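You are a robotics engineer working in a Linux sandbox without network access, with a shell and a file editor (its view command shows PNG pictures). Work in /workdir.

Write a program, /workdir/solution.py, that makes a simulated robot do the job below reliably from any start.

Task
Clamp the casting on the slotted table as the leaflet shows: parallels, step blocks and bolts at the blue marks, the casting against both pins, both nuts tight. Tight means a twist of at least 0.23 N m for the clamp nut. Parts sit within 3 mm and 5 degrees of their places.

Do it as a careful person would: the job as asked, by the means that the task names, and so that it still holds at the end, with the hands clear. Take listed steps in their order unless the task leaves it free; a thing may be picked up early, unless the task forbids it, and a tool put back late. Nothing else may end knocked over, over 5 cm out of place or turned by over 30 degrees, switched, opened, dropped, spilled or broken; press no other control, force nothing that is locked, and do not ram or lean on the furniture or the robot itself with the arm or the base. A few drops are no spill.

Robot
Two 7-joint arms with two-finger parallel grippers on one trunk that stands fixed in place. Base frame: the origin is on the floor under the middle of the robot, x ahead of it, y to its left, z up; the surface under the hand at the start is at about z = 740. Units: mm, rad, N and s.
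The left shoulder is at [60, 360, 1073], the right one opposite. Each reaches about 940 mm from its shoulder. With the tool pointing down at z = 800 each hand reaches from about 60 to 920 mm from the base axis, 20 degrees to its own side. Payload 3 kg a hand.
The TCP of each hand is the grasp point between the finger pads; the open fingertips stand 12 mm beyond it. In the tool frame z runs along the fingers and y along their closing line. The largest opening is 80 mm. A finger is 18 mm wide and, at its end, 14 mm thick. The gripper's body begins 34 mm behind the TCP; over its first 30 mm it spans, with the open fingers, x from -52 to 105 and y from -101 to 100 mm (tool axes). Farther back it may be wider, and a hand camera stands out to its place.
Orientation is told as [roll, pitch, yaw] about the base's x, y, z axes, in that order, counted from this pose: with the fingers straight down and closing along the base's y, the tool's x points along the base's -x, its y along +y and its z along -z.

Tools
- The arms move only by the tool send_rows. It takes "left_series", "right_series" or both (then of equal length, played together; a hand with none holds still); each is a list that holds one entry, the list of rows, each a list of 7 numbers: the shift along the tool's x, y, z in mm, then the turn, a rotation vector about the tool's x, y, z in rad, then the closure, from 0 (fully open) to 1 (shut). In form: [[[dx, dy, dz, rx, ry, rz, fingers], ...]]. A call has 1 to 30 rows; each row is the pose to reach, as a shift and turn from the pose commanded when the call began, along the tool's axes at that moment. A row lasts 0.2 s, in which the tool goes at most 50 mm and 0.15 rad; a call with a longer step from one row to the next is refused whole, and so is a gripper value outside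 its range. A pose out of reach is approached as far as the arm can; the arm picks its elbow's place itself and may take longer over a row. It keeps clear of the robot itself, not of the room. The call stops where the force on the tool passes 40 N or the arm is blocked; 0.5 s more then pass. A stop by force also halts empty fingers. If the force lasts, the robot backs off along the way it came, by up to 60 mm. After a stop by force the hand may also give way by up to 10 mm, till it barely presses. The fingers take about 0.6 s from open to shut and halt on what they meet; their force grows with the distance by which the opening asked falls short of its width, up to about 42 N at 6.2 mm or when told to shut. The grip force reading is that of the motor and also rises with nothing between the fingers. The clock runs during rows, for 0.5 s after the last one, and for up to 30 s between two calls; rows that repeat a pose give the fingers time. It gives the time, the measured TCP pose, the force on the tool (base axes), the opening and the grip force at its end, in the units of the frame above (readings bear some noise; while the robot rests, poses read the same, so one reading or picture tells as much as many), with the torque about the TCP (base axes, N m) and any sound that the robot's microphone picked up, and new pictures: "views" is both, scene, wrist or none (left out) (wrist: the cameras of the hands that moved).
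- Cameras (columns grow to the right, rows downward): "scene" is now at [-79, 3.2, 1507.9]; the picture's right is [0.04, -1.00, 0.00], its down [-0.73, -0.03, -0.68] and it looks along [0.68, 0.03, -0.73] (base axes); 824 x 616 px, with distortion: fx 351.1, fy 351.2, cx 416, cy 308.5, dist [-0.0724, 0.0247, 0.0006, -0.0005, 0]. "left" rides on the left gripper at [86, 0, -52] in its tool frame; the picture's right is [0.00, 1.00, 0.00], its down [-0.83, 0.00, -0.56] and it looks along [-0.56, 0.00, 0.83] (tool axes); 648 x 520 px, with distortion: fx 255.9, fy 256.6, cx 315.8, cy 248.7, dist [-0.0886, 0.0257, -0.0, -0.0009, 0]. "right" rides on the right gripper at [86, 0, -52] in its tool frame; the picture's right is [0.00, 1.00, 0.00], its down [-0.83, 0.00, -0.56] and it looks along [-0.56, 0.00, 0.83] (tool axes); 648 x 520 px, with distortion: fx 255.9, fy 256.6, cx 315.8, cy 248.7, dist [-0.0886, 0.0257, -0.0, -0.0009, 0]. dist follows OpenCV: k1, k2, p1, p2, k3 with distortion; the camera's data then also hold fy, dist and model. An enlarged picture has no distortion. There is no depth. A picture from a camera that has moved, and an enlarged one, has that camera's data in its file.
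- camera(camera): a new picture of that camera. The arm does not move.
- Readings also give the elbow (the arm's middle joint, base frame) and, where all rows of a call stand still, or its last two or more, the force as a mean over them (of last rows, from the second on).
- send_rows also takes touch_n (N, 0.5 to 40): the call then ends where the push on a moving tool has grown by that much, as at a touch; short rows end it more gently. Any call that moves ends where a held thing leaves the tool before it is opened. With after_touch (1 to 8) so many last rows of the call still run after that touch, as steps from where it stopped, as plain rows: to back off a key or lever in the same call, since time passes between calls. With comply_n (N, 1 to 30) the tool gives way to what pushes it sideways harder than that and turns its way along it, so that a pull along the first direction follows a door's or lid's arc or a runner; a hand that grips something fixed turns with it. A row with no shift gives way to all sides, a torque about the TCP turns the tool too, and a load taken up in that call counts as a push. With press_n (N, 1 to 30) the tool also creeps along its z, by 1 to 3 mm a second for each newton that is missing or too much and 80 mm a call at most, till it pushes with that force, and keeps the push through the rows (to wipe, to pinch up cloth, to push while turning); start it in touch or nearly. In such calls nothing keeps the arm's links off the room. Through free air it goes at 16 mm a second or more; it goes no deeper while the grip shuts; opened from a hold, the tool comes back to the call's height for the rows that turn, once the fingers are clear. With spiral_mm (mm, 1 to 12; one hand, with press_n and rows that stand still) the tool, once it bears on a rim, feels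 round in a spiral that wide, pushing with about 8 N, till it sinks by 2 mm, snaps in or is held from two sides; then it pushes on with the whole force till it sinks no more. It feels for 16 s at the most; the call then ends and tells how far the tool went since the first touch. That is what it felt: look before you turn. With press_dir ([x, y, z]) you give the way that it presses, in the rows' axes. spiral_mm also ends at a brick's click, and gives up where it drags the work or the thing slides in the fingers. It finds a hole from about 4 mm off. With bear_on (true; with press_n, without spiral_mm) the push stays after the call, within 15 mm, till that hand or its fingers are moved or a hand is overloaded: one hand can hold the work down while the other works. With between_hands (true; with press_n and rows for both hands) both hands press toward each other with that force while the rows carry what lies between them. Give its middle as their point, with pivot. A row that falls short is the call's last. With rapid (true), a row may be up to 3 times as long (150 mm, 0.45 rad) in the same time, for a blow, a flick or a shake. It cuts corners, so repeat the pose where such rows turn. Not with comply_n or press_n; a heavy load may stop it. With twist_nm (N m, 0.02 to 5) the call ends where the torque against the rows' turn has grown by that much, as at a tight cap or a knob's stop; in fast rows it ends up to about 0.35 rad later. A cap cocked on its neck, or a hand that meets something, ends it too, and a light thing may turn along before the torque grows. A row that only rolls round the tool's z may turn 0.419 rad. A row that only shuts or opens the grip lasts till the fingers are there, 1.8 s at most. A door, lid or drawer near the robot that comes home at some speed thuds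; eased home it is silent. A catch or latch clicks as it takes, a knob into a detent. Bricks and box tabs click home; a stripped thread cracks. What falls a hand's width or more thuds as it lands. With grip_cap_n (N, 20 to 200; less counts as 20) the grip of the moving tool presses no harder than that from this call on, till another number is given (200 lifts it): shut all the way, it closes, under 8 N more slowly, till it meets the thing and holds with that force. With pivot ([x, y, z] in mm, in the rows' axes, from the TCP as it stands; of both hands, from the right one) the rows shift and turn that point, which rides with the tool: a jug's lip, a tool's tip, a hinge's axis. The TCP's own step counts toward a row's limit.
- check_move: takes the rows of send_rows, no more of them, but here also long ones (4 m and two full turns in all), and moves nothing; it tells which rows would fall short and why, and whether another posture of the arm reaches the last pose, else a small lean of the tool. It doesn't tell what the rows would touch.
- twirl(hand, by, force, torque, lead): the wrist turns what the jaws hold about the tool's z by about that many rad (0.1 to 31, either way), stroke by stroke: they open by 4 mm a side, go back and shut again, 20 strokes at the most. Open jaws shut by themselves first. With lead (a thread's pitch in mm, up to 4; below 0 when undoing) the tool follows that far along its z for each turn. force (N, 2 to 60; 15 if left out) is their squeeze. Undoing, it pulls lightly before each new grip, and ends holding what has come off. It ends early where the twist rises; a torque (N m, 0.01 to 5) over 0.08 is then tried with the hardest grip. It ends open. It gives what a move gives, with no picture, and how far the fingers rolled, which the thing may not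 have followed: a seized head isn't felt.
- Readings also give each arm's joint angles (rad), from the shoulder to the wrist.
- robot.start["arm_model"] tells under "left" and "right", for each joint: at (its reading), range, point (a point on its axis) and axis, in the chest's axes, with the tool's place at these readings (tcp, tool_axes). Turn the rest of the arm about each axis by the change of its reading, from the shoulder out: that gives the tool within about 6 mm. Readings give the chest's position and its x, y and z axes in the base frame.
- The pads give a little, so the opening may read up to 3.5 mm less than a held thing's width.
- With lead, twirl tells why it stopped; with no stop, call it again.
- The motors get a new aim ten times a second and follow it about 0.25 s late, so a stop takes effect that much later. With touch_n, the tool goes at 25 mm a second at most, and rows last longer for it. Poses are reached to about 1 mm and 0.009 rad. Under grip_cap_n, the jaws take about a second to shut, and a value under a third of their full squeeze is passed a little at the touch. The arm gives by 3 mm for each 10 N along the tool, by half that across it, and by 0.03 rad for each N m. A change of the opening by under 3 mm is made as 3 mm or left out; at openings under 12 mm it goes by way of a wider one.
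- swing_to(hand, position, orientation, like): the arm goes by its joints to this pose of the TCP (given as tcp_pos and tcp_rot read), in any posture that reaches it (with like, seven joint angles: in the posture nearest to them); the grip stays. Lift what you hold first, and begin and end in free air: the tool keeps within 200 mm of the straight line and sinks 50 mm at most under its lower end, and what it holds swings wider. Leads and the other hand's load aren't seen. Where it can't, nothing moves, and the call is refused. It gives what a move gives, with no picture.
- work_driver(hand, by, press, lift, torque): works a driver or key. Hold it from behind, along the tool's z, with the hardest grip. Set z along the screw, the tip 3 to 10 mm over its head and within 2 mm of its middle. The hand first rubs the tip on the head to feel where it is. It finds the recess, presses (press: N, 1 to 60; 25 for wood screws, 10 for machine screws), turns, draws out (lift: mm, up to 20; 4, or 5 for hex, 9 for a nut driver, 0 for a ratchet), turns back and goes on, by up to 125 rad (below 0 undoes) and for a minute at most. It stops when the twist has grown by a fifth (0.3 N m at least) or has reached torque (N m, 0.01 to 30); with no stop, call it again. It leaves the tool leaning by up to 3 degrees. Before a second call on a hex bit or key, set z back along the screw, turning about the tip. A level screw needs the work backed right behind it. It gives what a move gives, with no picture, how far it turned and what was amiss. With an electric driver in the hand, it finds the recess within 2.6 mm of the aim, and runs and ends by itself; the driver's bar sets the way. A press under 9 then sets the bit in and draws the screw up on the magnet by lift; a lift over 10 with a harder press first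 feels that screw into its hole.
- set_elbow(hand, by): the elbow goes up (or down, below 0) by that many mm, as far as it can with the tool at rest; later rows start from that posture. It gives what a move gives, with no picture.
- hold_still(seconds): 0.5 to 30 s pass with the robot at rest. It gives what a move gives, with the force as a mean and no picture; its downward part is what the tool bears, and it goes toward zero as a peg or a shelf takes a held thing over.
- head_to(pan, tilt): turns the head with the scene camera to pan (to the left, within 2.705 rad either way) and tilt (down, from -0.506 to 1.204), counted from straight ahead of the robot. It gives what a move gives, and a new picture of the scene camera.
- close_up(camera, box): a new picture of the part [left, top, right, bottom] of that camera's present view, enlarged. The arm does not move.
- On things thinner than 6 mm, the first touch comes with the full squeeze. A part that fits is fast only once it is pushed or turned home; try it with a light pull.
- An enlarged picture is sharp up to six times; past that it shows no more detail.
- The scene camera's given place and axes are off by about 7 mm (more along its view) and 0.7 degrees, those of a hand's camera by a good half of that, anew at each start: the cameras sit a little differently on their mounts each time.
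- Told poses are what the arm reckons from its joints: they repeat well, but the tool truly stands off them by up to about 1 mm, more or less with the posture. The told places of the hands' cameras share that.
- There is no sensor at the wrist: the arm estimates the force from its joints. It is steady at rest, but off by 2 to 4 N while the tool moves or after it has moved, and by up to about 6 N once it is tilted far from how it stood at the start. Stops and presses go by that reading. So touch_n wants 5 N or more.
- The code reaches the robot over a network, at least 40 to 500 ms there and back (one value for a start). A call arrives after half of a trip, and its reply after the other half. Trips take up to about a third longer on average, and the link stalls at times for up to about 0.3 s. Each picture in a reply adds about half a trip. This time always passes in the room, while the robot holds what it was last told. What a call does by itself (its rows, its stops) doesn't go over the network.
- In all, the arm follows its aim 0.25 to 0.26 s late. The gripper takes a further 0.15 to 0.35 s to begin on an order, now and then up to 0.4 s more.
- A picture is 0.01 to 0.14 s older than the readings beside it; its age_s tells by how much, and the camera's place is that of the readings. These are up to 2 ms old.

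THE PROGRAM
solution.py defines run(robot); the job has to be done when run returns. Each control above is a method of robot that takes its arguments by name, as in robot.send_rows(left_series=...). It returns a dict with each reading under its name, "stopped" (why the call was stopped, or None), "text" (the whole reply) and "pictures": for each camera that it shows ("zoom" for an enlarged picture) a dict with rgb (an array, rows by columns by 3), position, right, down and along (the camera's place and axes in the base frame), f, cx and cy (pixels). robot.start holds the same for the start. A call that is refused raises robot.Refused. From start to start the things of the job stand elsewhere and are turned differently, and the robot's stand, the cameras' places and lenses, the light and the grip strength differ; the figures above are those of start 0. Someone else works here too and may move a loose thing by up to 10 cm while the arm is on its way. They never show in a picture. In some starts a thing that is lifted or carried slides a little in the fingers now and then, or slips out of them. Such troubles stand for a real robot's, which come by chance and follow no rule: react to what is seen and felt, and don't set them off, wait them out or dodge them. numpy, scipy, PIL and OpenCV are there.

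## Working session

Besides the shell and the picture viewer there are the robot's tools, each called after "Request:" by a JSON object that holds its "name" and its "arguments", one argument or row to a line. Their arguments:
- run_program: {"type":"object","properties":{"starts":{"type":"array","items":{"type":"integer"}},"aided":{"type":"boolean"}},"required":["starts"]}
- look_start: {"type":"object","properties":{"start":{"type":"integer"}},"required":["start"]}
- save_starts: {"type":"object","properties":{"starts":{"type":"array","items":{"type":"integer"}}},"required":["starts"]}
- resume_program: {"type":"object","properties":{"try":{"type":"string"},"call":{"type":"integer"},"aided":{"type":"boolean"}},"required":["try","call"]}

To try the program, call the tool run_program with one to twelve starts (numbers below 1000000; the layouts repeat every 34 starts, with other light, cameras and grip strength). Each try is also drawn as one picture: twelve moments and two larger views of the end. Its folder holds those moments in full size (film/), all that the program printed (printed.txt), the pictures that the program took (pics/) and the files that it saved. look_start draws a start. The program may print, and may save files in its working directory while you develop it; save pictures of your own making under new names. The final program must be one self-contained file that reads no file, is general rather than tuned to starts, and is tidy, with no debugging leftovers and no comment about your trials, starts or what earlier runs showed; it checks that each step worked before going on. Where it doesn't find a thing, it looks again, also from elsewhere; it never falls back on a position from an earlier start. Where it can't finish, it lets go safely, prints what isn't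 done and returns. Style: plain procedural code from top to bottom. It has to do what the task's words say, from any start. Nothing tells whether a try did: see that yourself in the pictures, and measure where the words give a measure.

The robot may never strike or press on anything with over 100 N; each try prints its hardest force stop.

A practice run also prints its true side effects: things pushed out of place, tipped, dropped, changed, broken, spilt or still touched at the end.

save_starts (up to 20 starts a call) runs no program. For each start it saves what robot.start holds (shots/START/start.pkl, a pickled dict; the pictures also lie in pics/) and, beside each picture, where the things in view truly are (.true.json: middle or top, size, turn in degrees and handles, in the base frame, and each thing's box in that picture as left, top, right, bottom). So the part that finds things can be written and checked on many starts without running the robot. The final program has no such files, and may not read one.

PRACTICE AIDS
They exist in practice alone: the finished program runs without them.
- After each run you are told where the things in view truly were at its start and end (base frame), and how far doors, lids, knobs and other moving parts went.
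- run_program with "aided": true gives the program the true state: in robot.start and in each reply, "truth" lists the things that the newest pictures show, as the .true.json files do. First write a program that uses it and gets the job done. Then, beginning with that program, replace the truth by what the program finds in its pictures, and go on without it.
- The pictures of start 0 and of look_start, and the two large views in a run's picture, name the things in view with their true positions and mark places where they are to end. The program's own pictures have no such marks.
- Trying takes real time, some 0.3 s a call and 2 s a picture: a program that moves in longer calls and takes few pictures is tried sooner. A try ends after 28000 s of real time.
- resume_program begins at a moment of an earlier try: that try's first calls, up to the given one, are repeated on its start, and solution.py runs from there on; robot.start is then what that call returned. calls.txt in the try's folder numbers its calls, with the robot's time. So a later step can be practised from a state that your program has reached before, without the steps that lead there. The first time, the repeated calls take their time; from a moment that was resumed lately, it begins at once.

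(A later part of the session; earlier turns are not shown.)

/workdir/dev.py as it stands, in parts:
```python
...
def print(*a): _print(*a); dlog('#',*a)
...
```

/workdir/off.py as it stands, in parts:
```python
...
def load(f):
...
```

View /workdir/runs/029_start55/film.png

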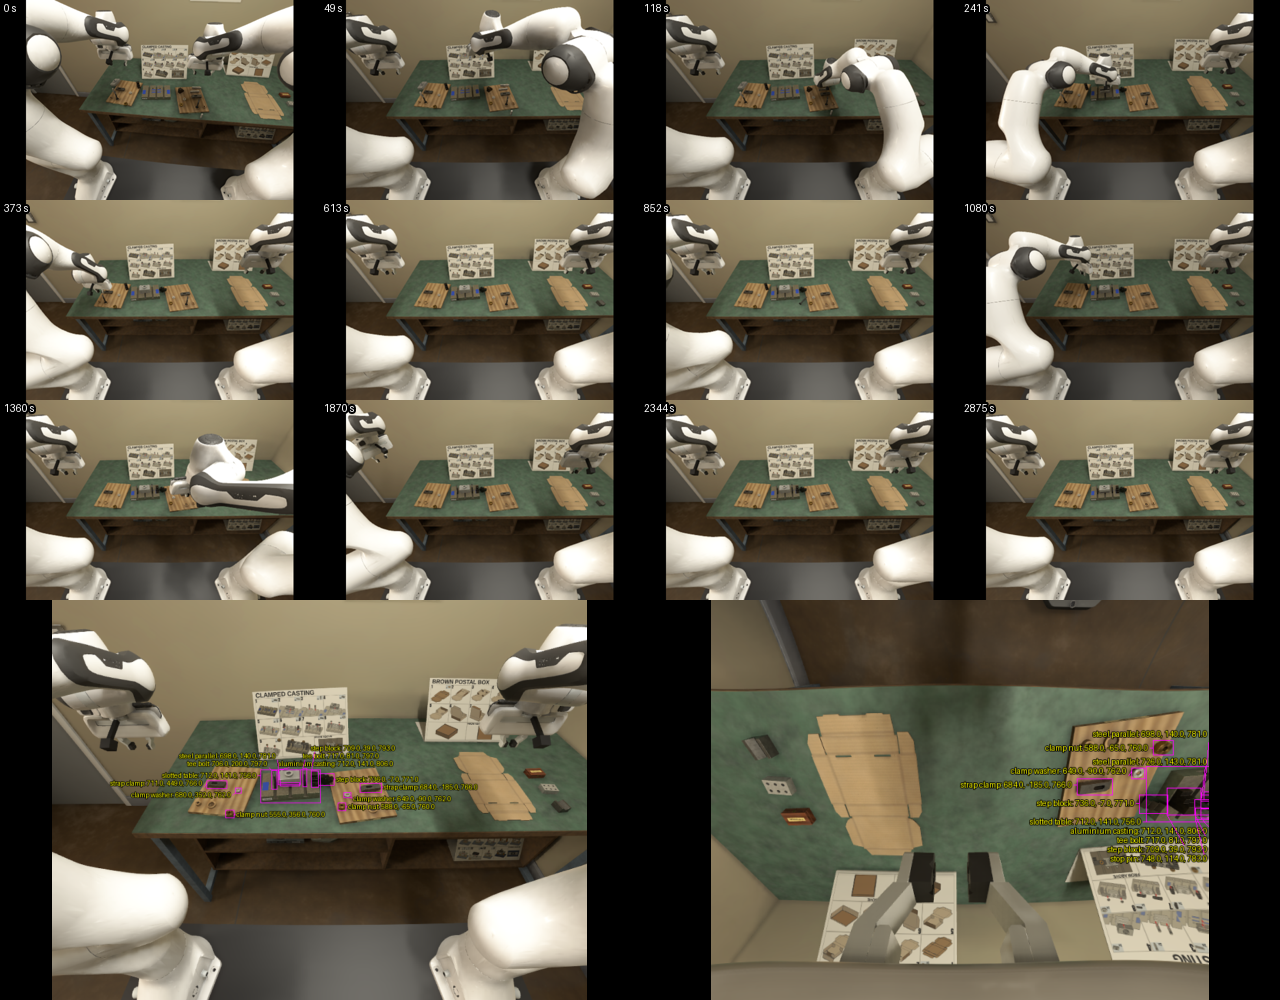

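```bash
cd /workdir && sed -n 56,235p runs/029_start55/dev.txt | cut -c1-200
```

```text
[188 285s] ==== STEP left bolt
[196 294s] stock v40 1.6s washer0.88 strap0.78 bolt0.73 | bolt err [-2.2  0.5 -0.5] tilt 0.0/0 dyaw -1.5
[197 297s] plan bolt 3.7s left cost 5.1 w 10 open 22 at [ 0.   0.  80.5] lean 0/0
[200 300s]   pick_up v42 bolt 0.82 err [-2.5  0.6 -0.6] tilt 0.3/0 dyaw -1.1
[200 300s]   pick_up v42 bolt 0.82 err [-2.6  0.6 -0.7] tilt 0.4/0 dyaw -1.2
[207 308s]   hold v43 1.1s 0.87 moved [-1.8  0.5  2.4] [ 0.6  0.3 -0.1] err [-1.1  0.9 -1.9] tilt 0.5/0 dyaw -1.9
[207 308s]   measure_table v43 table 0.83 err [-2.6  0.1 -2.4] tilt 0.2/0 dyaw -0.4
[207 308s]   head 0.9  dyaw -1.0
[213 317s]   lower 0.7
[224 345s]   hold v44 1.0s 0.78 moved [0.4 0.  0.4] [ 0.1  0.1 -0.1] err [-0.2  0.9 -2.3] tilt 0.2/3 dyaw -6.2
[224 345s]   measure_table v44 table 0.84 err [-2.7  0.1 -2.5] tilt 0.2/0 dyaw -0.4
[224 345s]   head 5.0  dyaw -1.2
[230 355s]   lower 0.8
[242 378s]   hold v45 1.6s 0.79 moved [-0.   0.5 -0.4] [-0.1 -7.6 -0.1] err [-2.   0.8 -2.1] tilt 7.7/8 dyaw -7.4
[242 378s]   measure_table v45 table 0.86 err [-2.7  0.1 -2.4] tilt 0.2/0 dyaw -0.4
[242 378s]   head 6.3  dyaw -1.0
[246 388s]   lower 1.1
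[254 401s] STOP send_rows stopped in row 9 (left hand): the held thing left the tool; the commanded pose is now the measured one
[254 401s] # Mishap: the bolt slipped out.
[255 404s] == survey [665.6 194.4 740. ]
[261 416s] stock v46 7.0s washer0.43 strap0.56 nut0.43 washer0.82 block0.79 strap0.74 nut0.81 bolt0.54 block0.43 
[261 416s] == inspect
[267 423s]   measure_table v49 table 0.83 err [-1.5  0.1 -2.7] tilt 0.2/0 dyaw -0.5
[267 424s]   sits v48 casting True 0.82 [ 0.6  0.4 -0.1] 0.2 true [ 0.   0.  -0.6] 0 tilt 0
[267 426s] stock v48 1.6s washer0.43 strap0.56 nut0.43 bolt0.62 block0.79 bolt0.54 block0.42 
[267 435s]   on table bolt 9s ('0.63', 'err [ 33.9   3.6 -36.9] tilt 89.0/0 dyaw 14.9')
[267 452s]   on table block 18s None
[267 457s]   on table washer 5s None
[267 467s]   on table nut 10s None
[267 467s] ==== STEP left bolt
[275 486s] stock v50 1.4s washer0.82 block0.79 bolt0.47 | bolt err [ 32.9   2.6 -33.5] tilt 88.8/0 dyaw 10.5
[275 487s] plan bolt 0.1s None
[275 487s] plan bolt 0.4s None
[275 487s] plan bolt 0.4s None
[275 488s] plan bolt 0.4s None
[276 491s] plan bolt 3.7s left cost 23.9 w 18 open 30 at [-10.1   0.   -6.2] lean 7/8
[279 495s]   pick_up v52 bolt 0.43 err [ 33.2   2.8 -33.5] tilt 88.9/0 dyaw 10.5
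[279 495s]   pick_up v52 bolt 0.42 err [ 33.4   2.8 -33.6] tilt 88.6/0 dyaw 13.8
[280 496s] STOP send_rows stopped in row 3 (left hand): the force on the tool passed its limit at 40 N (the readings are from after the stop); the commanded pose is now the measured one
[283 499s] # Mishap: the fingers met something at the bolt.
[284 501s] == survey [622.4 191.3 740. ]
[290 510s] stock v53 4.0s washer0.70 strap0.56 nut0.83 bolt0.62 washer0.81 block0.83 strap0.77 nut0.80 bolt0.54 block0.44 
[290 511s] == inspect
[296 517s]   measure_table v56 table 0.85 err [-1.7  0.  -2.6] tilt 0.2/0 dyaw -0.4
[296 517s]   sits v55 casting True 0.83 [ 1.   0.3 -0.2] 0.3 true [ 0.   0.  -0.6] 0 tilt 0
[296 519s] stock v55 1.6s block0.62 block0.44 
[296 527s]   on table bolt 8s None
[296 541s]   on table block 15s None
[296 541s] ==== STEP left bolt
[304 561s] stock v57 4.0s washer0.45 strap0.81 bolt0.69 | bolt err [-0.9 -0.6 -0.5] tilt 0.0/0 dyaw 3.5
[307 566s] plan bolt 5.1s left cost 8.1 w 10 open 22 at [ 0.   0.  80.5] lean 0/0
[310 569s]   pick_up v59 bolt 0.40 err [-1.4 -0.1 -0.6] tilt 1.3/0 dyaw 3.8
[310 569s]   pick_up v59 bolt 0.77 err [-1.5  1.6 -1. ] tilt 0.6/0 dyaw 2.8
[317 580s]   hold v60 1.0s 0.82 moved [-10.3   0.3   0. ] [0.3 0.1 0.1] err [ 2.2 -1.9  0. ] tilt 0.1/8 dyaw 0.9
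[317 580s]   measure_table v60 table 0.89 err [-2.3  0.2 -2.4] tilt 0.4/0 dyaw -0.4
[317 580s]   head -2.4  dyaw -1.6
[323 588s]   lower 3.5
[337 622s]   hold v61 0.9s 0.82 moved [19.  -0.2  7.8] [ 0.3 13.6 -0.1] err [ 1.  -0.3 -2.1] tilt 13.4/9 dyaw -1.4
[337 622s]   measure_table v61 table 0.92 err [-2.  -0.4 -2.3] tilt 0.3/0 dyaw -0.9
[337 622s]   head 1.4  dyaw -0.0
[343 636s]   lower 1.6
[347 643s] # Mishap: the bolt met something.
[352 655s]   lower 164.2
[354 657s] == survey [620.  193.6 740. ]
[360 665s] stock v62 3.9s washer0.70 strap0.81 nut0.78 bolt0.77 washer0.80 block0.76 strap0.77 nut0.82 block0.45 bolt0.60 
[360 665s] == inspect
[366 672s]   measure_table v65 table 0.90 err [-1.6 -0.3 -2.8] tilt 0.2/0 dyaw -1.0
[366 673s]   sits v64 casting True 0.85 [ 0.6  0.1 -0.2] 0.1 true [ 0.   0.  -0.6] 0 tilt 0
[366 675s] stock v64 2.1s washer0.70 strap0.81 nut0.78 bolt0.77 block0.48 bolt0.53 
[366 683s]   on table bolt 8s None
[366 697s]   on table block 14s None
[366 697s] ==== STEP left bolt
[374 714s] stock v66 1.8s washer0.70 nut0.84 bolt0.86 block0.48 bolt0.53 | bolt err [-1.3  2.3 -0.5] tilt 0.0/0 dyaw -1.8
[375 717s] plan bolt 3.1s left cost 4.9 w 10 open 22 at [ 0.   0.  80.5] lean 0/0
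[378 719s]   pick_up v68 bolt 0.88 err [-2.2  2.4 -0.8] tilt 0.5/0 dyaw -1.4
[378 719s]   pick_up v68 bolt 0.88 err [-2.2  2.4 -0.8] tilt 0.5/0 dyaw -1.4
[385 727s]   hold v69 1.2s 0.83 moved [-0.2  0.6  1.7] [ 0.7 -0.1  0. ] err [-1.5  1.4 -1.7] tilt 1.0/0 dyaw -0.9
[385 727s]   measure_table v69 table 0.91 err [-2.3 -0.2 -2.2] tilt 0.3/0 dyaw -0.9
[385 727s]   head -0.2  dyaw -1.2
[391 736s]   lower 1.5
[402 755s]   measure_table v70 table 0.86 err [-2.1  0.3 -2. ] tilt 0.2/0 dyaw -0.9
[402 755s]   sits v70 left bolt True 0.86 [-0.1 -0.4  0. ] 0.2 true [ 0.2 -0.7  0.5] 0 tilt 0
[402 755s] ==== STEP right bolt
[410 767s] stock v71 5.1s washer0.70 nut0.84 bolt0.67 | bolt err [ 0.   0.5 -2.3] tilt 86.5/86 dyaw -4.0
[410 767s] plan bolt 0.2s None
[413 772s] plan bolt 5.4s right cost 20.3 w 9 open 21 at [ 0.3  8.5 33.8] lean 42/45
[416 775s]   pick_up v73 bolt 0.79 err [-1.1  1.7 -2.3] tilt 86.4/86 dyaw -3.8
[416 775s]   pick_up v73 bolt 0.79 err [-1.2  1.7 -2.4] tilt 86.6/86 dyaw -3.8
[423 785s]   hold v74 0.8s 0.60 moved [0.5 0.4 0.7] [ 0.6  0.7 -0.6] err [ 2.   2.5 -2.9] tilt 0.8/1 dyaw -42.7
[430 793s]   lower -0.8
[432 795s] ==== STEP right bolt
[440 805s] stock v75 1.1s washer0.70 nut0.84 bolt0.66 | bolt err [-1.2 -0.4 -0.5] tilt 0.0/0 dyaw -35.2
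[443 810s] plan bolt 5.3s left cost 5.6 w 10 open 22 at [ 0.   0.  80.5] lean 0/0
[446 813s]   pick_up v77 bolt 0.41 err [-1.8 -0.5 -0.5] tilt 0.3/0 dyaw -35.1
[446 813s]   pick_up v77 bolt 0.71 err [-1.5  1.8 -1. ] tilt 0.7/0 dyaw -35.2
[453 822s]   hold v78 0.9s 0.63 moved [-0.1  0.7  0.4] [ 0.4 -0.7 -0. ] err [-2.4  0.8 -0.1] tilt 0.8/0 dyaw -36.0
[453 822s]   measure_table v78 table 0.88 err [-0.7  0.1 -2.9] tilt 0.2/0 dyaw -1.0
[453 822s]   head 34.8  dyaw -1.2
[459 834s]   lower 2.9
[471 859s]   measure_table v79 table 0.88 err [-0.5  0.5 -3.1] tilt 0.1/0 dyaw -0.9
[471 859s]   sits v79 right bolt False 0.85 [-2.6 -0.1  0. ] 0.4 true [-3.3  0.   0.5] 5 tilt 0
[471 859s] # Mishap: the right bolt does not sit in its place.
[472 860s] == survey [715.6  80.8 740. ]
[478 870s] stock v80 5.5s washer0.77 block0.45 nut0.76 washer0.72 block0.72 bolt0.69 washer0.71 strap0.41 
[478 870s] == inspect
[484 878s]   measure_table v83 table 0.84 err [-1.3 -0.3 -2.5] tilt 0.1/0 dyaw -1.0
[484 878s]   sits v82 left bolt True 0.75 [-0.5 -0.4  0. ] 0.2 true [ 0.2 -0.7  0.5] 0 tilt 0
[484 878s]   measure_table v83 table 0.84 err [-1.3 -0.3 -2.5] tilt 0.1/0 dyaw -1.0
[484 879s]   sits v82 casting True 0.81 [ 0.2  0.3 -0.2] 0.2 true [ 0.   0.  -0.6] 0 tilt 0
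[484 881s] stock v82 2.2s washer0.77 block0.45 nut0.76 block0.68 bolt0.69 washer0.71 block0.45 
[484 894s]   on table block 13s None
[484 913s]   on table strap 19s None
[484 913s] ==== STEP right bolt
[492 933s] stock v84 3.4s bolt0.84 | bolt err [-0.6 -0.1 -4.5] tilt 0.0/0 dyaw -4.1
[498 938s]   measure_table v87 table 0.90 err [-0.6  0.3 -3. ] tilt 0.0/0 dyaw -0.9
[498 939s]   sits v86 right bolt False 0.82 [-2.5  0.2 -0. ] 0.1 true [-3.3  0.   0.5] 5 tilt 0
[499 940s] plan bolt 1.8s left cost 4.8 w 10 open 22 at [ 0.   0.  80.5] lean 0/0
[502 942s]   pick_up v88 bolt 0.84 err [-0.9  0.6 -3.4] tilt 0.6/0 dyaw -5.7
[502 942s]   pick_up v88 bolt 0.84 err [-0.9  0.6 -3.4] tilt 0.6/0 dyaw -5.7
[510 949s]   measure_table v89 table 0.80 err [-0.7  0.6 -2.9] tilt 0.2/0 dyaw -1.0
[510 949s]   sits v89 right bolt True 0.87 [-1.2 -0.1  0. ] 0.3 true [-1.3 -0.2  0.5] 4 tilt 0
[510 949s] ==== STEP right step block
[518 956s] stock v90 1.6s washer0.72 block0.68 | block err [-2.5  1.   0. ] tilt 0.0/0 dyaw -0.4
[519 960s] plan block 3.6s left cost 5.2 w 36 open 48 at [ 6.   0.  28.4] lean 0/0
[522 963s]   pick_up v92 block 0.76 err [-0.8  1.4 -1.5] tilt 0.3/0 dyaw -0.5
[522 963s]   pick_up v92 block 0.85 err [-0.9  1.3 -1.9] tilt 1.2/0 dyaw -0.7
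[529 975s]   hold v93 1.0s 0.72 moved [0.1 1.6 0.4] [ 0.  -1.3  0. ] err [ 0.7  3.3 -0.5] tilt 1.2/0 dyaw -0.0
[529 975s]   measure_table v93 table 0.84 err [ 0.3  0.5 -2.9] tilt 0.3/0 dyaw -0.8
[535 985s]   lower 2.7
[538 988s]   measure_table v94 table 0.88 err [ 0.1  0.4 -3.1] tilt 0.1/0 dyaw -0.9
[538 988s]   sits v94 right step block False 0.88 [-0.8 -2.4 -0. ] 1.4 true [-1.6 -2.1  0. ] -1 tilt 0
[538 989s] # Mishap: the right step block does not sit in its place.
[539 990s] == survey [713.8  42.  740. ]
[545 999s] stock v95 4.0s washer0.80 strap0.81 nut0.63 block0.52 block0.46 
[545 999s] == inspect
[551 1006s]   measure_table v98 table 0.84 err [-1.3 -0.2 -2.8] tilt 0.1/0 dyaw -1.0
[551 1006s]   sits v97 left bolt True 0.76 [-0.4 -0.4  0. ] 0.2 true [ 0.2 -0.7  0.5] 0 tilt 0
[551 1006s]   measure_table v98 table 0.84 err [-1.3 -0.2 -2.8] tilt 0.1/0 dyaw -1.0
[551 1006s]   sits v97 casting True 0.82 [ 0.3  0.3 -0.2] 0.2 true [ 0.   0.  -0.6] 0 tilt 0
[551 1007s]   measure_table v98 table 0.84 err [-1.3 -0.2 -2.8] tilt 0.1/0 dyaw -1.0
[551 1007s]   sits v97 right bolt True 0.85 [-1.4  0.1 -0. ] 0.0 true [-1.3 -0.2  0.5] 4 tilt 0
[551 1007s] stock v97 0.3s washer0.80 strap0.81 nut0.63 block0.75 block0.46 
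[551 1020s]   on table block 12s ('0.66', 'err [-2.2  0.7 -3.3] tilt 3.9/0 dyaw 0.6')
[551 1020s] ==== STEP right step block
[559 1035s] stock v99 2.0s block0.71 block0.40 | block err [-1.7  1.8  0. ] tilt 0.0/0 dyaw 0.6
[565 1042s]   measure_table v102 table 0.88 err [ 0.   0.4 -2.7] tilt 0.1/0 dyaw -0.9
[565 1042s]   sits v101 right step block True 0.89 [-1.  -1.9 -0. ] 0.1 true [-1.6 -2.1  0. ] -1 tilt 0
[565 1042s] ==== STEP left step block
[573 1053s] stock v103 2.4s  | block err [-0.3  1.8 -3.4] tilt 95.0/36 dyaw 40.9
[573 1053s] == survey [695.8 440.8 739.1] 0
[579 1060s] stock v105 0.7s washer0.88 strap0.79 nut0.65 
[579 1060s] == survey [610.8 140.8 739.1] 0
[585 1067s] stock v107 2.1s washer0.75 strap0.70 nut0.82 washer0.78 nut0.82 block0.54 
[591 1076s] stock v109 2.6s  | block err [-0.1  1.8 -3.5] tilt 94.8/36 dyaw 40.5
[591 1076s] == survey [ 695.8 -159.2  739.1] 0
[599 1089s] stock v111 4.1s washer0.53 strap0.50 nut0.66 block0.55 
[605 1099s] stock v113 3.9s  | block err [-3.3 -5.3 -1.5] tilt 72.8/36 dyaw 9.6
[605 1099s] == inspect
[611 1106s]   measure_table v116 table 0.85 err [-0.9 -0.2 -3.4] tilt 0.2/0 dyaw -0.9
[611 1106s]   sits v115 left bolt True 0.76 [ 0.2  0.1 -0.1] 0.0 true [ 0.2 -0.7  0.5] 0 tilt 0
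[611 1106s]   measure_table v116 table 0.85 err [-0.9 -0.2 -3.4] tilt 0.2/0 dyaw -0.9
[611 1106s]   sits v115 right step block True 0.87 [-0.7 -2.  -0.1] 0.1 true [-1.6 -2.1  0. ] -1 tilt 0
[611 1107s]   measure_table v116 table 0.85 err [-0.9 -0.2 -3.4] tilt 0.2/0 dyaw -0.9
[611 1107s]   sits v115 casting True 0.86 [ 0.6  0.6 -0.2] 0.1 true [ 0.   0.  -0.6] 0 tilt 0
[611 1107s]   measure_table v116 table 0.85 err [-0.9 -0.2 -3.4] tilt 0.2/0 dyaw -0.9
[611 1107s]   sits v115 right bolt True 0.80 [-1.2  0.4  0. ] 0.2 true [-1.3 -0.2  0.5] 4 tilt 0
[611 1108s] stock v115 0.4s  
[611 1121s]   on table block 13s None
[611 1139s]   on table strap 18s None
[611 1144s]   on table washer 4s None
[611 1144s] == survey [825.9 140.7 739.1] 0
[619 1165s] stock v117 2.6s washer0.53 block0.44 
[625 1174s] stock v119 3.7s  | block err [-0.2  0.7 -3.8] tilt 94.8/36 dyaw 39.6
[625 1174s] == survey [695.9 690.7 739.1] 0
[631 1182s] stock v121 1.4s strap0.73 
[631 1182s] == survey [ 695.9 -409.3  739.1] 0
[639 1190s] stock v123 1.2s strap0.75 
[639 1190s] == survey [495.9 390.7 739.1] 0
[647 1197s] stock v125 1.1s washer0.79 strap0.70 nut0.86 
[647 1197s] == survey [ 495.9 -109.3  739.1] 0
```

```bash
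cd /workdir && cat src/25_find.py; cat show.py off.py
```

```text
# ---------------------------------------------------------------- finding things

def match_on_level(view, evidence, z, outlines, yaws, middle, reach, against):
    """Find a flat pattern in an image of evidence; gives its pose and how well it matches."""
    cell = 2.0
    half = int(max(norm(outline, axis=1).max() for outline in outlines) / cell) + 10
    count = int(reach / cell) + half
    x, y = np.mgrid[-count:count + 1, -count:count + 1] * cell + np.asarray(middle)[:2, None, None]
    level = sample(evidence.astype(np.float32), project(view, np.dstack([x, y, np.full_like(x, z)])))
    level = cv2.GaussianBlur(level, (0, 0), 1.0)
    best = None, 0.0
    for yaw in yaws:
        pattern = np.zeros((2 * half + 1, 2 * half + 1), np.uint8)
        for outline in outlines:
            cv2.fillConvexPoly(pattern, np.int32((apply(turn("z", yaw), outline)[:, 1::-1] / cell + half) * 8), 1, 8, 3)
        rim = grown(pattern, 8) - pattern
        weights = np.float32(pattern / pattern.sum() - against * (rim / rim.sum()))
        _, score, _, (column, row) = cv2.minMaxLoc(cv2.matchTemplate(level, weights, cv2.TM_CCORR))
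        if score > best[1]:
            best = shift(x[row + half, 0], y[0, column + half], z) @ turn("z", yaw), score
    return best


def table_from_marks(view):
    tint = view.blueness - view.warmth
    return match_on_level(view, ramp(tint - np.median(tint), 0.45, 0.65), BENCH_Z + 32,
                          [rectangle(*mark, 0) for mark in BLUE_MARKS], np.arange(-60, 60.1, 1.5), (650, 0), 300, 0.7)


def learn_mat_colour(views):
    """The green mat's colour as each camera sees it, from the views of the table."""
    for hand in HANDS:
        colours = np.vstack([np.c_[view.warmth[around], view.blueness[around]] for view in views if view.hand == hand
                             for around in [grown(silhouette(view, [(TABLE, job.table)]), 8) == 0]])
        greenest = np.percentile(colours[:, 0], 20)
        job.mat_colour[hand] = np.median(colours[abs(colours[:, 0] - greenest) < 0.07], 0)


def off_mat(view):
    return ramp(view.warmth - job.mat_colour[view.hand][0], 0.07, 0.15)


def find_tray(side, views):
    """The wooden tray on one side of the table, unless it is seen to be where it was."""
    view, leeway = views[0], (8, 8, 0.3, 0.05, 0.05, 3)
    if side in job.trays and fit_shape(TRAY_BOARD, job.trays[side], views, (2, 1.5), leeway)[1] > 0.25:
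        return
    wood = ramp(view.warmth - job.mat_colour[view.hand][0], 0.2, 0.33)
    tray, score = match_on_level(view, wood, BENCH_Z + 12, [rectangle(-140, 140, -110, 110, 0)],
                                 np.arange(-45, 45.1, 2), job.table[:3, 3] + [0, 290 * HANDS[side], 0], 130, 0.7)
    if score > 0.4:
        tray, share = fit_shape(TRAY_BOARD, tray, views, (8, 5, 3, 2, 1.5), leeway)
        if share > 0.3:
            job.trays[side] = tray


def find_leaflet(view):
    """The leaflet that stands behind the table, from the line on which its paper meets the mat."""
    paper = off_mat(view) * ramp(view.blueness - job.mat_colour[view.hand][1], -0.22, -0.12)
    leaflet, score = match_on_level(view, paper, BENCH_Z, [rectangle(0, 30, -218, 218, 0)], np.arange(-45, 45.1, 2),
                                    job.table[:3, 3] + [230, 0, 0], 130, 0.7)
    if score > 0.4:
        job.leaflet = leaflet


def furniture():
    """What stands on the bench besides the parts, as (shape, pose) pairs."""
    things = [(TABLE, job.table), (LEAFLET, job.leaflet)] + [(TRAYS[side], pose) for side, pose in job.trays.items()]
    return [(shape, pose) for shape, pose in things if pose is not None]


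def known_edges(view):
    """The pixels on the edges of the table and of the parts that are in their places."""
    mask = np.zeros(view.size[::-1], np.uint8)
    things = table_and_parts(*loose_parts())
    for shape, pose in things:
        columns, rows = np.int32(visible_edges(shape, pose, view, in_the_way(view, things))[1].T)
        mask[rows, columns] = 1
    return mask


def mark_foreground(view):
    """Add to a view where it shows something other than mat and tray, and the features used in searching."""
    if hasattr(view, "foreground"):
        return
    scale = pixels_per_mm(view, onto_level(view, view.size / 2, BENCH_Z + 15))
    trays = silhouette(view, [(TRAYS[side], pose) for side, pose in job.trays.items()])
    table = silhouette(view, [(TABLE, job.table)])
    blind = grown(silhouette(view, hand_in_view(view)), 6 + 0.03 * view.f)
    wood = (trays > table) & (blind == 0) & (view.warmth > job.mat_colour[view.hand][0] + 0.27)
    if wood.sum() > 8000:
        job.wood_colour[view.hand] = np.median(view.warmth[wood]), np.median(view.blueness[wood])
    warmth, blueness = job.wood_colour.get(view.hand, job.mat_colour[view.hand] + [0.38, -0.22])
    greyness = view.blueness - blueness - 1.5 * (view.warmth - warmth)
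    small = cv2.resize(view.light, None, fx=0.25 / scale, fy=0.25 / scale, interpolation=cv2.INTER_AREA)
    around = cv2.blur(cv2.morphologyEx(small, cv2.MORPH_CLOSE, np.ones((17, 17))), (5, 5))
    view.shade = view.light - cv2.resize(around, tuple(view.size))
    view.brass = ramp(-greyness, 0.2, 0.35)
    dark = ramp(-view.shade, 0.75, 1.05)
    on_wood, on_mat = np.maximum.reduce([ramp(greyness, 0.17, 0.3), view.brass, dark]), np.maximum(off_mat(view), dark)
    either = grown(trays, 1 + scale) > grown(trays, -1 - scale)
    foreground = np.where(either, np.minimum(on_mat, on_wood), np.where(trays, on_wood, on_mat))
    tops = silhouette(view, [(TRAY_BOARD, pose @ np.diag([1, 1, 0, 1])) for pose in job.trays.values()])
    view.known = (grown(table, 1 + scale) == 0) & (blind == 0)
    view.known &= (grown(np.uint8(trays > tops), 1) == 0) | (view.brass > 0.5)
    if job.leaflet is not None:
        view.known &= silhouette(view, [(LEAFLET, job.leaflet)]) == 0
    pixels = np.dstack(np.meshgrid(*map(np.arange, view.size)))
    view.known &= (job.bench[cells_of(onto_level(view, pixels, BENCH_Z))] | trays) > 0
    view.foreground = np.float32(foreground * view.known)

    spread = 1.6 * scale
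    known = cv2.GaussianBlur(np.float32(view.known), (0, 0), spread)
    smooth = cv2.GaussianBlur(view.foreground, (0, 0), spread) / np.maximum(known, 0.05)
    falls = [-cv2.Sobel(smooth, cv2.CV_32F, *order) * known * spread * 2.5 / 8 for order in ((1, 0), (0, 1))]
    fresh = 1 - grown(known_edges(view), 2 * scale)
    ridges = [ridge * fresh for ridge in ridges_of(view, scale, 1.3)]
    view.features = np.float32(np.dstack(falls + ridges)).reshape(-1, 4)


def note_bench(views):
    """Widen the map of the bench by the mat that these views show."""
    for view in views:
        mat = (off_mat(view) < 0.3) & (abs(view.blueness - job.mat_colour[view.hand][1]) < 0.1)
        _, labels, stats, _ = cv2.connectedComponentsWithStats(cv2.erode(np.uint8(mat), np.ones((5, 5))))
        rows, columns = np.nonzero((labels > 0) & (stats[labels, cv2.CC_STAT_AREA] > 5000))
        seen = onto_level(view, np.c_[columns, rows][::7], BENCH_Z)[:, :2]
        job.bench[cells_of(seen[norm(seen - job.table[:2, 3], axis=1) < 800])] = 1
    cv2.fillConvexPoly(job.bench, cv2.convexHull(cv2.findNonZero(job.bench)), 1)


def resting_ways(kind):
    """The attitudes in which a part may lie, coarsely spaced."""
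    faces, period = {
        "parallel": ([("x", 0), ("x", 90)], 180),
        "casting": ([("x", 0), ("x", 90), ("x", 180), ("y", 90)], 180),
        "block": ([("x", 0), ("x", 90), ("x", -90), ("y", 90), ("y", -131)], 360),
        "strap": ([("x", 0), ("x", 180), ("x", 90), ("x", -90), ("y", 20), ("y", -20)], 360),
        "pin": ([("x", 0), ("x", 180), ("x", 90)], 360),
        "bolt": ([("x", 0), ("x", 93)], 360),
        "washer": ([("x", 0), ("x", 30), ("x", 90)], 360),
        "nut": ([("x", tilt) for tilt in range(0, 181, 30)], 360),
    }[kind]
    ways = []
    for axis, tilt in faces:
        yaws = np.arange(0, period, 30 if kind in ("nut", "washer") else 12)
        if kind in ROUND and tilt in (0, 180):
            yaws = yaws[:7] if kind == "bolt" else yaws[:1]
        ways += [turn("z", yaw) @ turn(axis, tilt) for yaw in yaws]
    return ways


def floor_under(points):
    """The height of the bench, or of the tray on it, under each point."""
    floor = np.full(len(points), BENCH_Z)
    for tray in job.trays.values():
        floor[np.all(abs(apply(inv(tray), points)[:, :2]) < (136, 106), 1)] = tray[2, 3]
    return floor


def best_spot(shape, attitude, views, spots, levels):
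    """Among spots for its middle and levels to rest on, where a part in this attitude matches the views best."""
    rise = -apply(attitude, shape.corners - shape.centre)[:, 2].min()
    places = np.array([np.c_[spots, np.full(len(spots), level + rise)] for level in levels]).reshape(-1, 3)
    middle = places.mean(0)
    pose = shift(*middle) @ attitude @ shift(*-shape.centre)
    scores = np.where(places[:, 2] - rise < floor_under(places) - 3, -10.0, 0.0)
    for view in views:
        seen, pixels, _, across, outline = visible_edges(shape, pose, view)
        if outline.sum() < 8:
            continue
        keep = slice(None, None, 1 + len(seen) // 70)
        lengths, pixels, across, outline = shape.lengths[seen][keep], pixels[keep], across[keep], outline[keep]
        rim, ridge = lengths * outline / max(lengths @ outline, 1), 0.6 * lengths / lengths.sum()
        weights = np.c_[across * rim[:, None], doubled(across) * ridge[:, None]]
        at = np.rint((project(view, places) - project(view, middle))[:, None] + pixels).astype(int)
        at = np.clip(at[..., 1], 0, view.size[1] - 1) * view.size[0] + np.clip(at[..., 0], 0, view.size[0] - 1)
        scores += view.features.take(at, axis=0).reshape(len(places), -1) @ np.float32(weights).ravel()
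    best = scores.argmax()
    return scores[best] / len(views), shift(*places[best] - middle) @ pose


def likeness(kind, pose, views, others=()):
    """How well a part's outline and colour agree with the foreground of the views, from 0 to 1."""
    shape, fills, rims, colours = SHAPES[kind], [], [], []
    for view in views:
        scale = pixels_per_mm(view, pose[:3, 3])
        body = silhouette(view, [(shape, pose)])
        free = view.known & (grown(silhouette(view, others), scale) == 0)
        inside = (grown(body, -0.8 * scale) > 0) & free
        rim = (grown(body, 1 + 4 * scale) > grown(body, 1 + scale)) & free
        if inside.sum() > 20 and rim.sum() > 20:
            fills.append(view.foreground[inside].mean())
            rims.append(view.foreground[rim].mean())
            colours.append((view.brass[inside].mean(), np.median(view.shade[inside])))
    if not fills:
        return 0.85 if on_table(pose[:3, 3], 40) else 0.4
    brass, shade = np.mean(colours, 0)
    if kind == "nut":
        colour = ramp(brass, 0.1, 0.4)
    elif kind == "block":
        colour = ramp(-shade, 0.2, 0.5)
    elif kind in ("strap", "bolt"):
        colour = ramp(-brass, -0.5, -0.2)
    else:
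        colour = ramp(-brass, -0.5, -0.2) * ramp(shade, -0.9, -0.6)
    return ramp(np.mean(fills), 0.3, 0.75) * (1 - 0.8 * np.mean(rims)) * colour


def resting_levels(kind, spots):
    """The heights on which a part may rest at these spots: mat, tray and holders, or the table and what is on it."""
    levels = []
    if not on_table(spots).all():
        levels += [0, 12] + [20] * (kind in ("strap", "washer"))
    if on_table(spots).mean() > 0.3:
        levels += [32, 50, 74, 87] + {"pin": [20], "bolt": [9, 13], "strap": [83], "nut": [99]}.get(kind, [])
    return BENCH_Z + np.array(levels)


def settled(kind, pose, view):
    """A pose rid of small errors of sight: level if it nearly is, and down on what it nearly rests on."""
    shape = SHAPES[kind]
    centre = apply(pose, shape.centre)
    upmost = max(np.vstack([pose[:3, :3].T, -pose[:3, :3].T]), key=lambda axis: axis[2])
    if angle_between(upmost, UP) < 4 and (kind != "bolt" or pose[2, 2] > 0.9):
        pose = turned_about(pose, centre, aligning(upmost, UP))
    drop = min(resting_levels(kind, centre[None]) + 0.1 - apply(pose, shape.corners)[:, 2].min(), key=abs)
    sight = centre - view.camera[:3, 3]
    return shift(*sight * drop / sight[2]) @ pose if abs(drop) < 3.5 else pose


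def fit_part(kind, pose, views, others):
    """Fit a part from a first guess; gives its pose and a grade. It cannot lie sunk into the bench or a tray."""
    shape = SHAPES[kind]
    pose, share = fit_shape(shape, pose, views, (3, 2.5, 2, 1.5, 1), others=among(others))
    corners = apply(pose, shape.corners)
    sunk = np.max(floor_under(corners) - corners[:, 2])
    return pose, share * likeness(kind, pose, views, others) * (1 - ramp(sunk, 2.5, 6))


def search_part(kind, views, spots, others, guesses=(), faintest=0.2):
    """The best pose of a part whose middle is over one of the spots, and its grade."""
    shape, levels, guesses = SHAPES[kind], resting_levels(kind, spots), list(guesses)
    trials = [best_spot(shape, way, views, spots, levels) for way in resting_ways(kind)]
    trials.sort(key=lambda trial: -trial[0])
    nudges = [np.eye(4), turn("z", 6), turn("z", -6)]
    nudges += [turn("z", yaw) @ turn("x", 13) @ turn("z", -yaw) for yaw in range(0, 360, 60)]
    nearby = np.mgrid[-3:3.1:1.5, -3:3.1:1.5].reshape(2, -1).T
    for score, pose in trials[:4]:
        if score > max(faintest, 0.75 * trials[0][0]):
            middle, attitude = apply(pose, shape.centre), pose_of(axes=pose[:3, :3])
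            foot = apply(pose, shape.corners)[:, 2].min()
            feet = sorted({*levels, *np.clip(foot + np.array([-8, -4, 4]), BENCH_Z, None)})
            nudged = [best_spot(shape, nudge @ attitude, views, middle[:2] + nearby, feet) for nudge in nudges]
            guesses.append(max(nudged, key=lambda trial: trial[0])[1])
    if not guesses:
        return trials[0][1], 0.0
    results = [fit_part(kind, guess, views, others) for guess in guesses + [trials[0][1]]]
    pose, grade = max(results, key=lambda result: result[1])
    if grade < 0.4:
        return pose, grade
    if kind in WAISTS:
        results.append(fit_part(kind, pose @ turned_about(np.eye(4), WAISTS[kind] * UP, turn("x", 180)), views, others))
    # Of two poses that fit, the one that accounts for more edges is the likelier.
    return max(results, key=lambda result: (result[1] - 0.35) * sum(
        shape.lengths[visible_edges(shape, result[0], view)[0]].sum() for view in views))


def unexplained_patches(views, things):
    """Patches of the bench, as lists of spots, over which all views show something other than these things."""
    cell = 3.0
    x, y = np.mgrid[300:1050:cell, job.table[1, 3] - 630:job.table[1, 3] + 630:cell]
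    filled = np.zeros(x.shape, np.uint8)
    rests = [view.foreground * (1 - grown(silhouette(view, things), 1.5)) for view in views]
    for z in BENCH_Z + np.array([4, 10, 16, 23, 30]):
        pixels = [project(view, np.dstack([x, y, np.full_like(x, z)])) for view in views]
        filled |= np.min([sample(rest, at) for rest, at in zip(rests, pixels)], 0) > 0.55
    count, labels = cv2.connectedComponents(cv2.morphologyEx(filled, cv2.MORPH_OPEN, np.ones((2, 2)), anchor=(0, 0)))
    patches = []
    for label in range(1, count):
        patch = np.uint8(labels == label)
        if 8 <= patch.sum() < 2500:
            inside = grown(cv2.morphologyEx(patch, cv2.MORPH_CLOSE, np.ones((5, 5))), 1) > 0
            patches.append(np.c_[x[inside], y[inside]])
    return patches


def find_parts(views, wanted, known):
    """Explain what the views show by parts of the wanted kinds; gives (kind, pose, grade) triples."""
    for view in views:
        mark_foreground(view)
    wanted, known, found, tried = list(wanted), list(known), [], set()
    for _ in range(3):
        offers = []
        for spots in unexplained_patches(views, known):
            if spots.tobytes() in tried:
                continue
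            tried.add(spots.tobytes())
            spots = spots[::1 + len(spots) // 500]
            area = 9 * len(spots)
            kinds = [kind for kind in FOOTPRINTS if kind in wanted and min(FOOTPRINTS[kind], 2160) < area]
            for kind in sorted(kinds, key=lambda kind: abs(np.log(2 * FOOTPRINTS[kind] / area))):
                offers.append((kind, *search_part(kind, views, spots, known)))
                if offers[-1][2] > 0.8:
                    break
        for kind, pose, grade in sorted(offers, key=lambda offer: -offer[2]):
            if grade > 0.4 and kind in wanted and not any(overlap((SHAPES[kind], pose), thing) for thing in known):
                wanted.remove(kind)
                known.append((SHAPES[kind], pose))
                found.append((kind, pose, grade))
        if not offers or not wanted:
            break
    return found


def find_on_table(kind, views):
    """The table has the colour of the parts, so on it they are found by their edges alone; gives a pose or None."""
    known, tile = table_and_parts(), np.mgrid[-24:24.1:3, -24:24.1:3, 0:1].reshape(3, -1).T
    offers = [search_part(kind, views, apply(job.table, tile + [x, y, 0])[:, :2], known, faintest=0.08)
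              for x in (-48, 0, 48) for y in (-96, -48, 0, 48, 96)]
    solids = [(shape, pose) for shape, pose in known if shape is not SHAPES["bolt"]]
    offers = [(pose, grade) for pose, grade in offers
              if grade > 0.55 and not any(overlap((SHAPES[kind], pose), thing) for thing in solids)]
    guesses = [step.pose for step in steps_left() if step.kind == kind]
    if kind == "bolt":      # it may lie in a slot, with its head sticking out
        guesses += [turn("z", yaw) @ shift(x, y, -14) @ turn("y", 90)
                    for yaw in (0, 180) for x in range(-107, -76, 5) for y in (-60, 0, 60)]
    offers += [fit_part(kind, job.table @ guess, views, known) for guess in guesses]
    return max((offer for offer in offers if offer[1] > 0.45), key=lambda offer: offer[1], default=None)


def overlap(first, second):
    """Whether two (shape, pose) pairs claim the same space."""
    for (shape, pose), (other, other_pose) in ((first, second), (second, first)):
        points = apply(inv(other_pose) @ pose, shape.centre + 0.9 * (shape.points - shape.centre))
        inside = np.any([(points @ faces[:, :3].T + faces[:, 3]).max(1) < -1 for faces in other.planes], 0)
        if inside.mean() > 0.06:
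            return True
    return False
import sys,glob,cv2,numpy as np
run=sys.argv[1]; cols=int(sys.argv[2]); sc=float(sys.argv[3]); ims=[]
for n in sys.argv[4:]:
    f=sorted(glob.glob(f'/workdir/runs/{run}/v{int(n):03d}_*.jpg'))[0]; im=cv2.resize(cv2.imread(f),(int(648*sc),int(520*sc)),interpolation=cv2.INTER_AREA)
    cv2.putText(im,n,(4,16),0,.6,(255,255,255),2); ims.append(im)
while len(ims)%cols: ims.append(ims[0]*0)
cv2.imwrite('/workdir/m.png',np.vstack([np.hstack(ims[i:i+cols]) for i in range(0,len(ims),cols)]))
import os; os.environ['OMP_NUM_THREADS']='1'
import glob,pickle,sys,time
exec(''.join(open(f).read() for f in sorted(glob.glob('/workdir/src/*.py'))))
np.set_printoptions(precision=2,suppress=True,linewidth=170)
NAMES={'aluminium casting':'casting','clamp nut':'nut','clamp washer':'washer','slotted table':'table','steel parallel':'parallel','step block':'block','stop pin':'pin','strap clamp':'strap','tee bolt':'bolt'}
def load(f):
    d=pickle.load(open(f,'rb')); s=dict(d['state']); parts=s.pop('parts'); vars(job).update(s); job.failed_grips=[]; job.decoys=[]; job.misses=[]; job.wood_colour=s.get('wood_colour',{}); job.parts=[]; job.held=None
    for p in parts:
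        p=dict(p); h=p.pop('held'); job.parts.append(Record(**dict(p,step=next((t for t in STEPS if t.name==p['step']),None))))
        if h: job.held=job.parts[-1]
    if isinstance(job.bench,np.ndarray): job.bench=cv2.imdecode(job.bench,0)
    else:
        b=np.zeros(MAP_SIZE,np.uint8); cv2.fillConvexPoly(b,cv2.convexHull(np.int32(job.bench.corners[:,1::-1]-MAP_CORNER[::-1])),1); job.bench=b
    V=[]
    for e in d['views']:
        pic=dict(e['pic'],rgb=cv2.imdecode(e['pic']['rgb'],1)); v=make_view(pic,e['hand']); v.tool=e['tool']; v.opening=e['opening']; v.truth=e['truth']; v.rgb=pic['rgb']; V.append(v)
    return d,V
def truth_of(v,kind,c):
    o=[t for t in v.truth if NAMES.get(t['name'])==kind]
    return min(o,key=lambda t:norm(c-t['centre'])) if o else None
def draw(v,things,fg=False):
    im=v.rgb[...,::-1].copy()
    if fg: im=np.uint8(im*.6); im[...,0]=np.maximum(im[...,0],v.foreground*255); im[~v.known]//=3
    for s,p in things:
        for u in visible_edges(s,p,v)[1]: im[int(round(u[1])),int(round(u[0]))]=(0,0,255)
    return im[::-1,::-1]
def sheet(ims,cols,sc=1):
    ims=[cv2.resize(i,None,fx=sc,fy=sc,interpolation=cv2.INTER_AREA) for i in ims]
    while len(ims)%cols: ims.append(ims[0]*0)
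    cv2.imwrite('/workdir/m.png',np.vstack([np.hstack(ims[i:i+cols]) for i in range(0,len(ims),cols)]))
```

```bash
cd /workdir && python3 show.py 029_start55 3 0.8 103 104 109 110 113 114 && grep -n "block" runs/029_start55/dev.txt | sed -n 1,12p | cut -c1-200; sed -n 1,6p runs/029_start55/dev.txt | cut -c1-250; python3 - <<'E'
import glob,pickle
last=None
for f in sorted(glob.glob('/workdir/runs/029_start55/d*.pkl'))[:70]:
    d=pickle.load(open(f,'rb')) if False else None
E
```

```text
3:[34 63s] stock v11 26.6s washer0.85 strap0.82 pin0.78 parallel0.72 nut0.72 bolt0.62 bolt0.62 block0.46 
5:[42 86s] stock v13 11.9s washer0.88 pin0.87 block0.83 strap0.79 casting0.79 nut0.69 bolt0.65 
76:[261 416s] stock v46 7.0s washer0.43 strap0.56 nut0.43 washer0.82 block0.79 strap0.74 nut0.81 bolt0.54 block0.43 
80:[267 426s] stock v48 1.6s washer0.43 strap0.56 nut0.43 bolt0.62 block0.79 bolt0.54 block0.42 
82:[267 452s]   on table block 18s None
86:[275 486s] stock v50 1.4s washer0.82 block0.79 bolt0.47 | bolt err [ 32.9   2.6 -33.5] tilt 88.8/0 dyaw 10.5
97:[290 510s] stock v53 4.0s washer0.70 strap0.56 nut0.83 bolt0.62 washer0.81 block0.83 strap0.77 nut0.80 bolt0.54 block0.44 
101:[296 519s] stock v55 1.6s block0.62 block0.44 
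103:[296 541s]   on table block 15s None
120:[360 665s] stock v62 3.9s washer0.70 strap0.81 nut0.78 bolt0.77 washer0.80 block0.76 strap0.77 nut0.82 block0.45 bolt0.60 
124:[366 675s] stock v64 2.1s washer0.70 strap0.81 nut0.78 bolt0.77 block0.48 bolt0.53 
126:[366 697s]   on table block 14s None
[28 31s] leaflet (array([204., -44., -29.]), np.float64(5.0), np.float64(5.5767505481192305))
[28 31s] == survey [ 694.9 -159.7  739. ] 0
[34 63s] stock v11 26.6s washer0.85 strap0.82 pin0.78 parallel0.72 nut0.72 bolt0.62 bolt0.62 block0.46 
[34 63s] == survey [694.9 440.3 739. ] 0
[42 86s] stock v13 11.9s washer0.88 pin0.87 block0.83 strap0.79 casting0.79 nut0.69 bolt0.65 
[42 86s] ==== STEP back parallel
```

View /workdir/m.png

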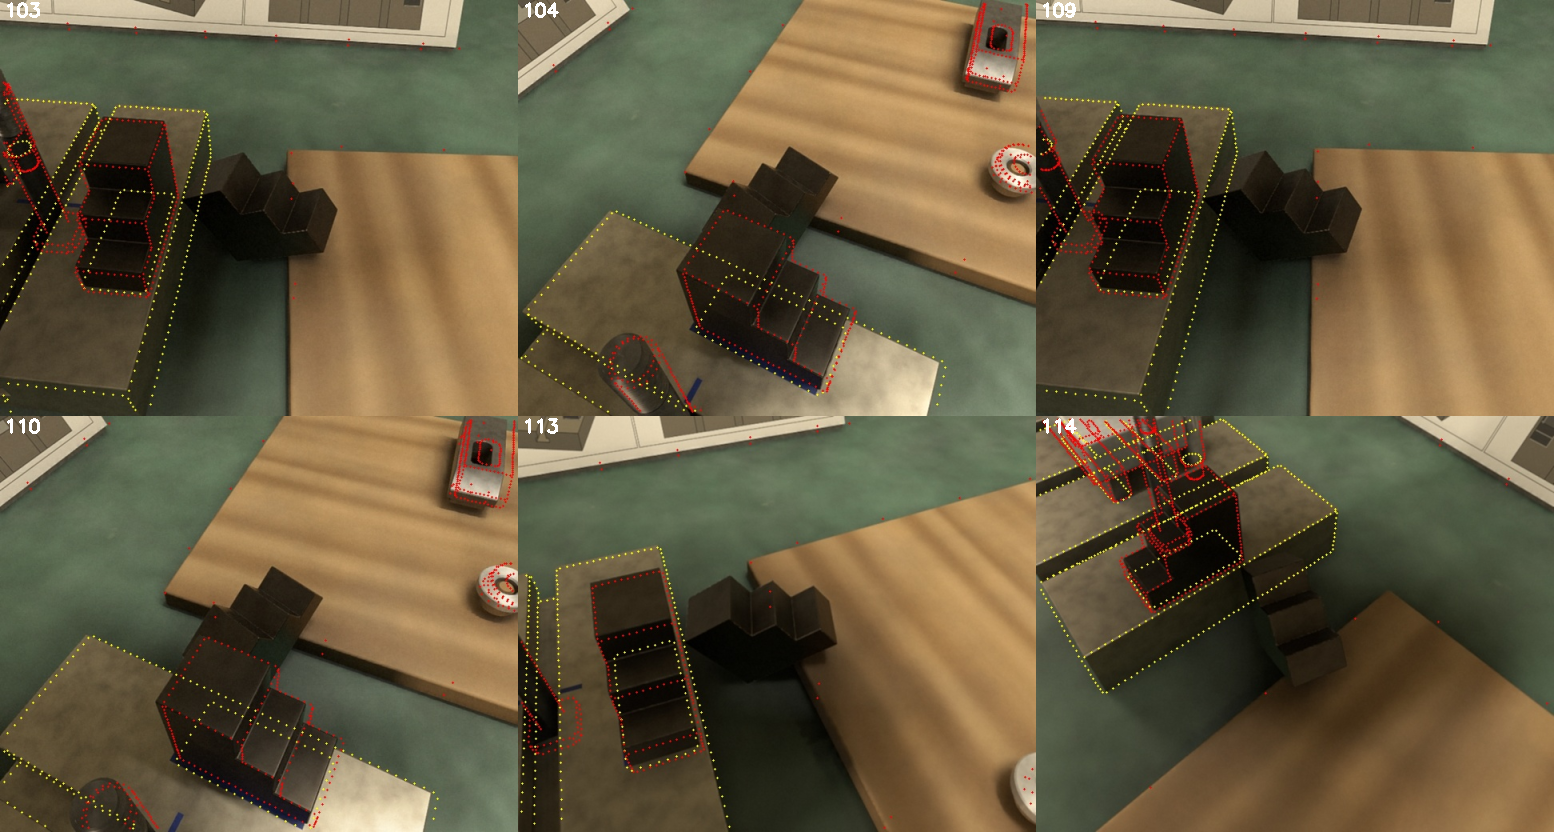

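```bash
cd /workdir && python3 show.py 029_start55 3 0.8 46 47 48 49 50 51 && python3 - <<'E'
import glob,re
for f in sorted(glob.glob('/workdir/runs/0[12]*/dev.txt')):
    t=open(f).read()
    for seg in t.split('==== STEP ')[1:]:
        if seg.startswith(('left bolt','right bolt')):
            seg=seg.split('== survey')[0]
            n=len(re.findall(r' head ',seg))
            if n>1 or (n and 'Mishap' in seg): print(f.split('/')[-2],seg[:10],n,'FAULT' in seg,re.findall(r' head (\S+)',seg),re.findall(r'lower (\S+)',seg),re.findall(r'Mishap: (.*)',seg))
print(sum(1 for f in sorted(glob.glob('/workdir/runs/0[12]*/dev.txt')) for seg in open(f).read().split('==== STEP ')[1:] if ' head ' in seg))
E
```

```text
024_start39 right bolt 2 True ['4.8', '-10.0'] ['0.4', '0.1'] ['the right bolt does not sit in its place.']
024_start42 right bolt 1 True ['-0.1'] ['177.4'] ['the bolt met something.']
024_start43 left bolt
 1 True ['1.1'] ['177.5'] ['the bolt met something.']
024_start47 left bolt
 1 False ['-0.6'] ['2.7', '167.1'] ["the bolt does not meet the table's top."]
024_start81 left bolt
 2 True ['-0.4', '-25.0'] ['0.9', '1.4'] []
025_start34 right bolt 1 False ['2.5'] ['0.1'] ['the right bolt does not sit in its place.']
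025_start49 right bolt 1 False ['-3.0'] ['1.0'] ['the right bolt does not sit in its place.']
026_start51 right bolt 1 False ['-0.9'] ['0.9'] ['the right bolt does not sit in its place.']
026_start53 right bolt 1 False ['2.4'] ['0.5'] ['the right bolt does not sit in its place.']
029_start54 left bolt
 1 False ['-1.3'] ['-0.7'] ['the left bolt does not sit in its place.']
029_start55 left bolt
 3 False ['0.9', '5.0', '6.3'] ['0.7', '0.8', '1.1'] ['the bolt slipped out.']
029_start55 left bolt
 2 False ['-2.4', '1.4'] ['3.5', '1.6', '164.2'] ['the bolt met something.']
029_start55 right bolt 1 False ['34.8'] ['2.9'] ['the right bolt does not sit in its place.']
029_start57 left bolt
 1 False ['2.1'] ['0.2'] ['the left bolt does not sit in its place.']
65
```

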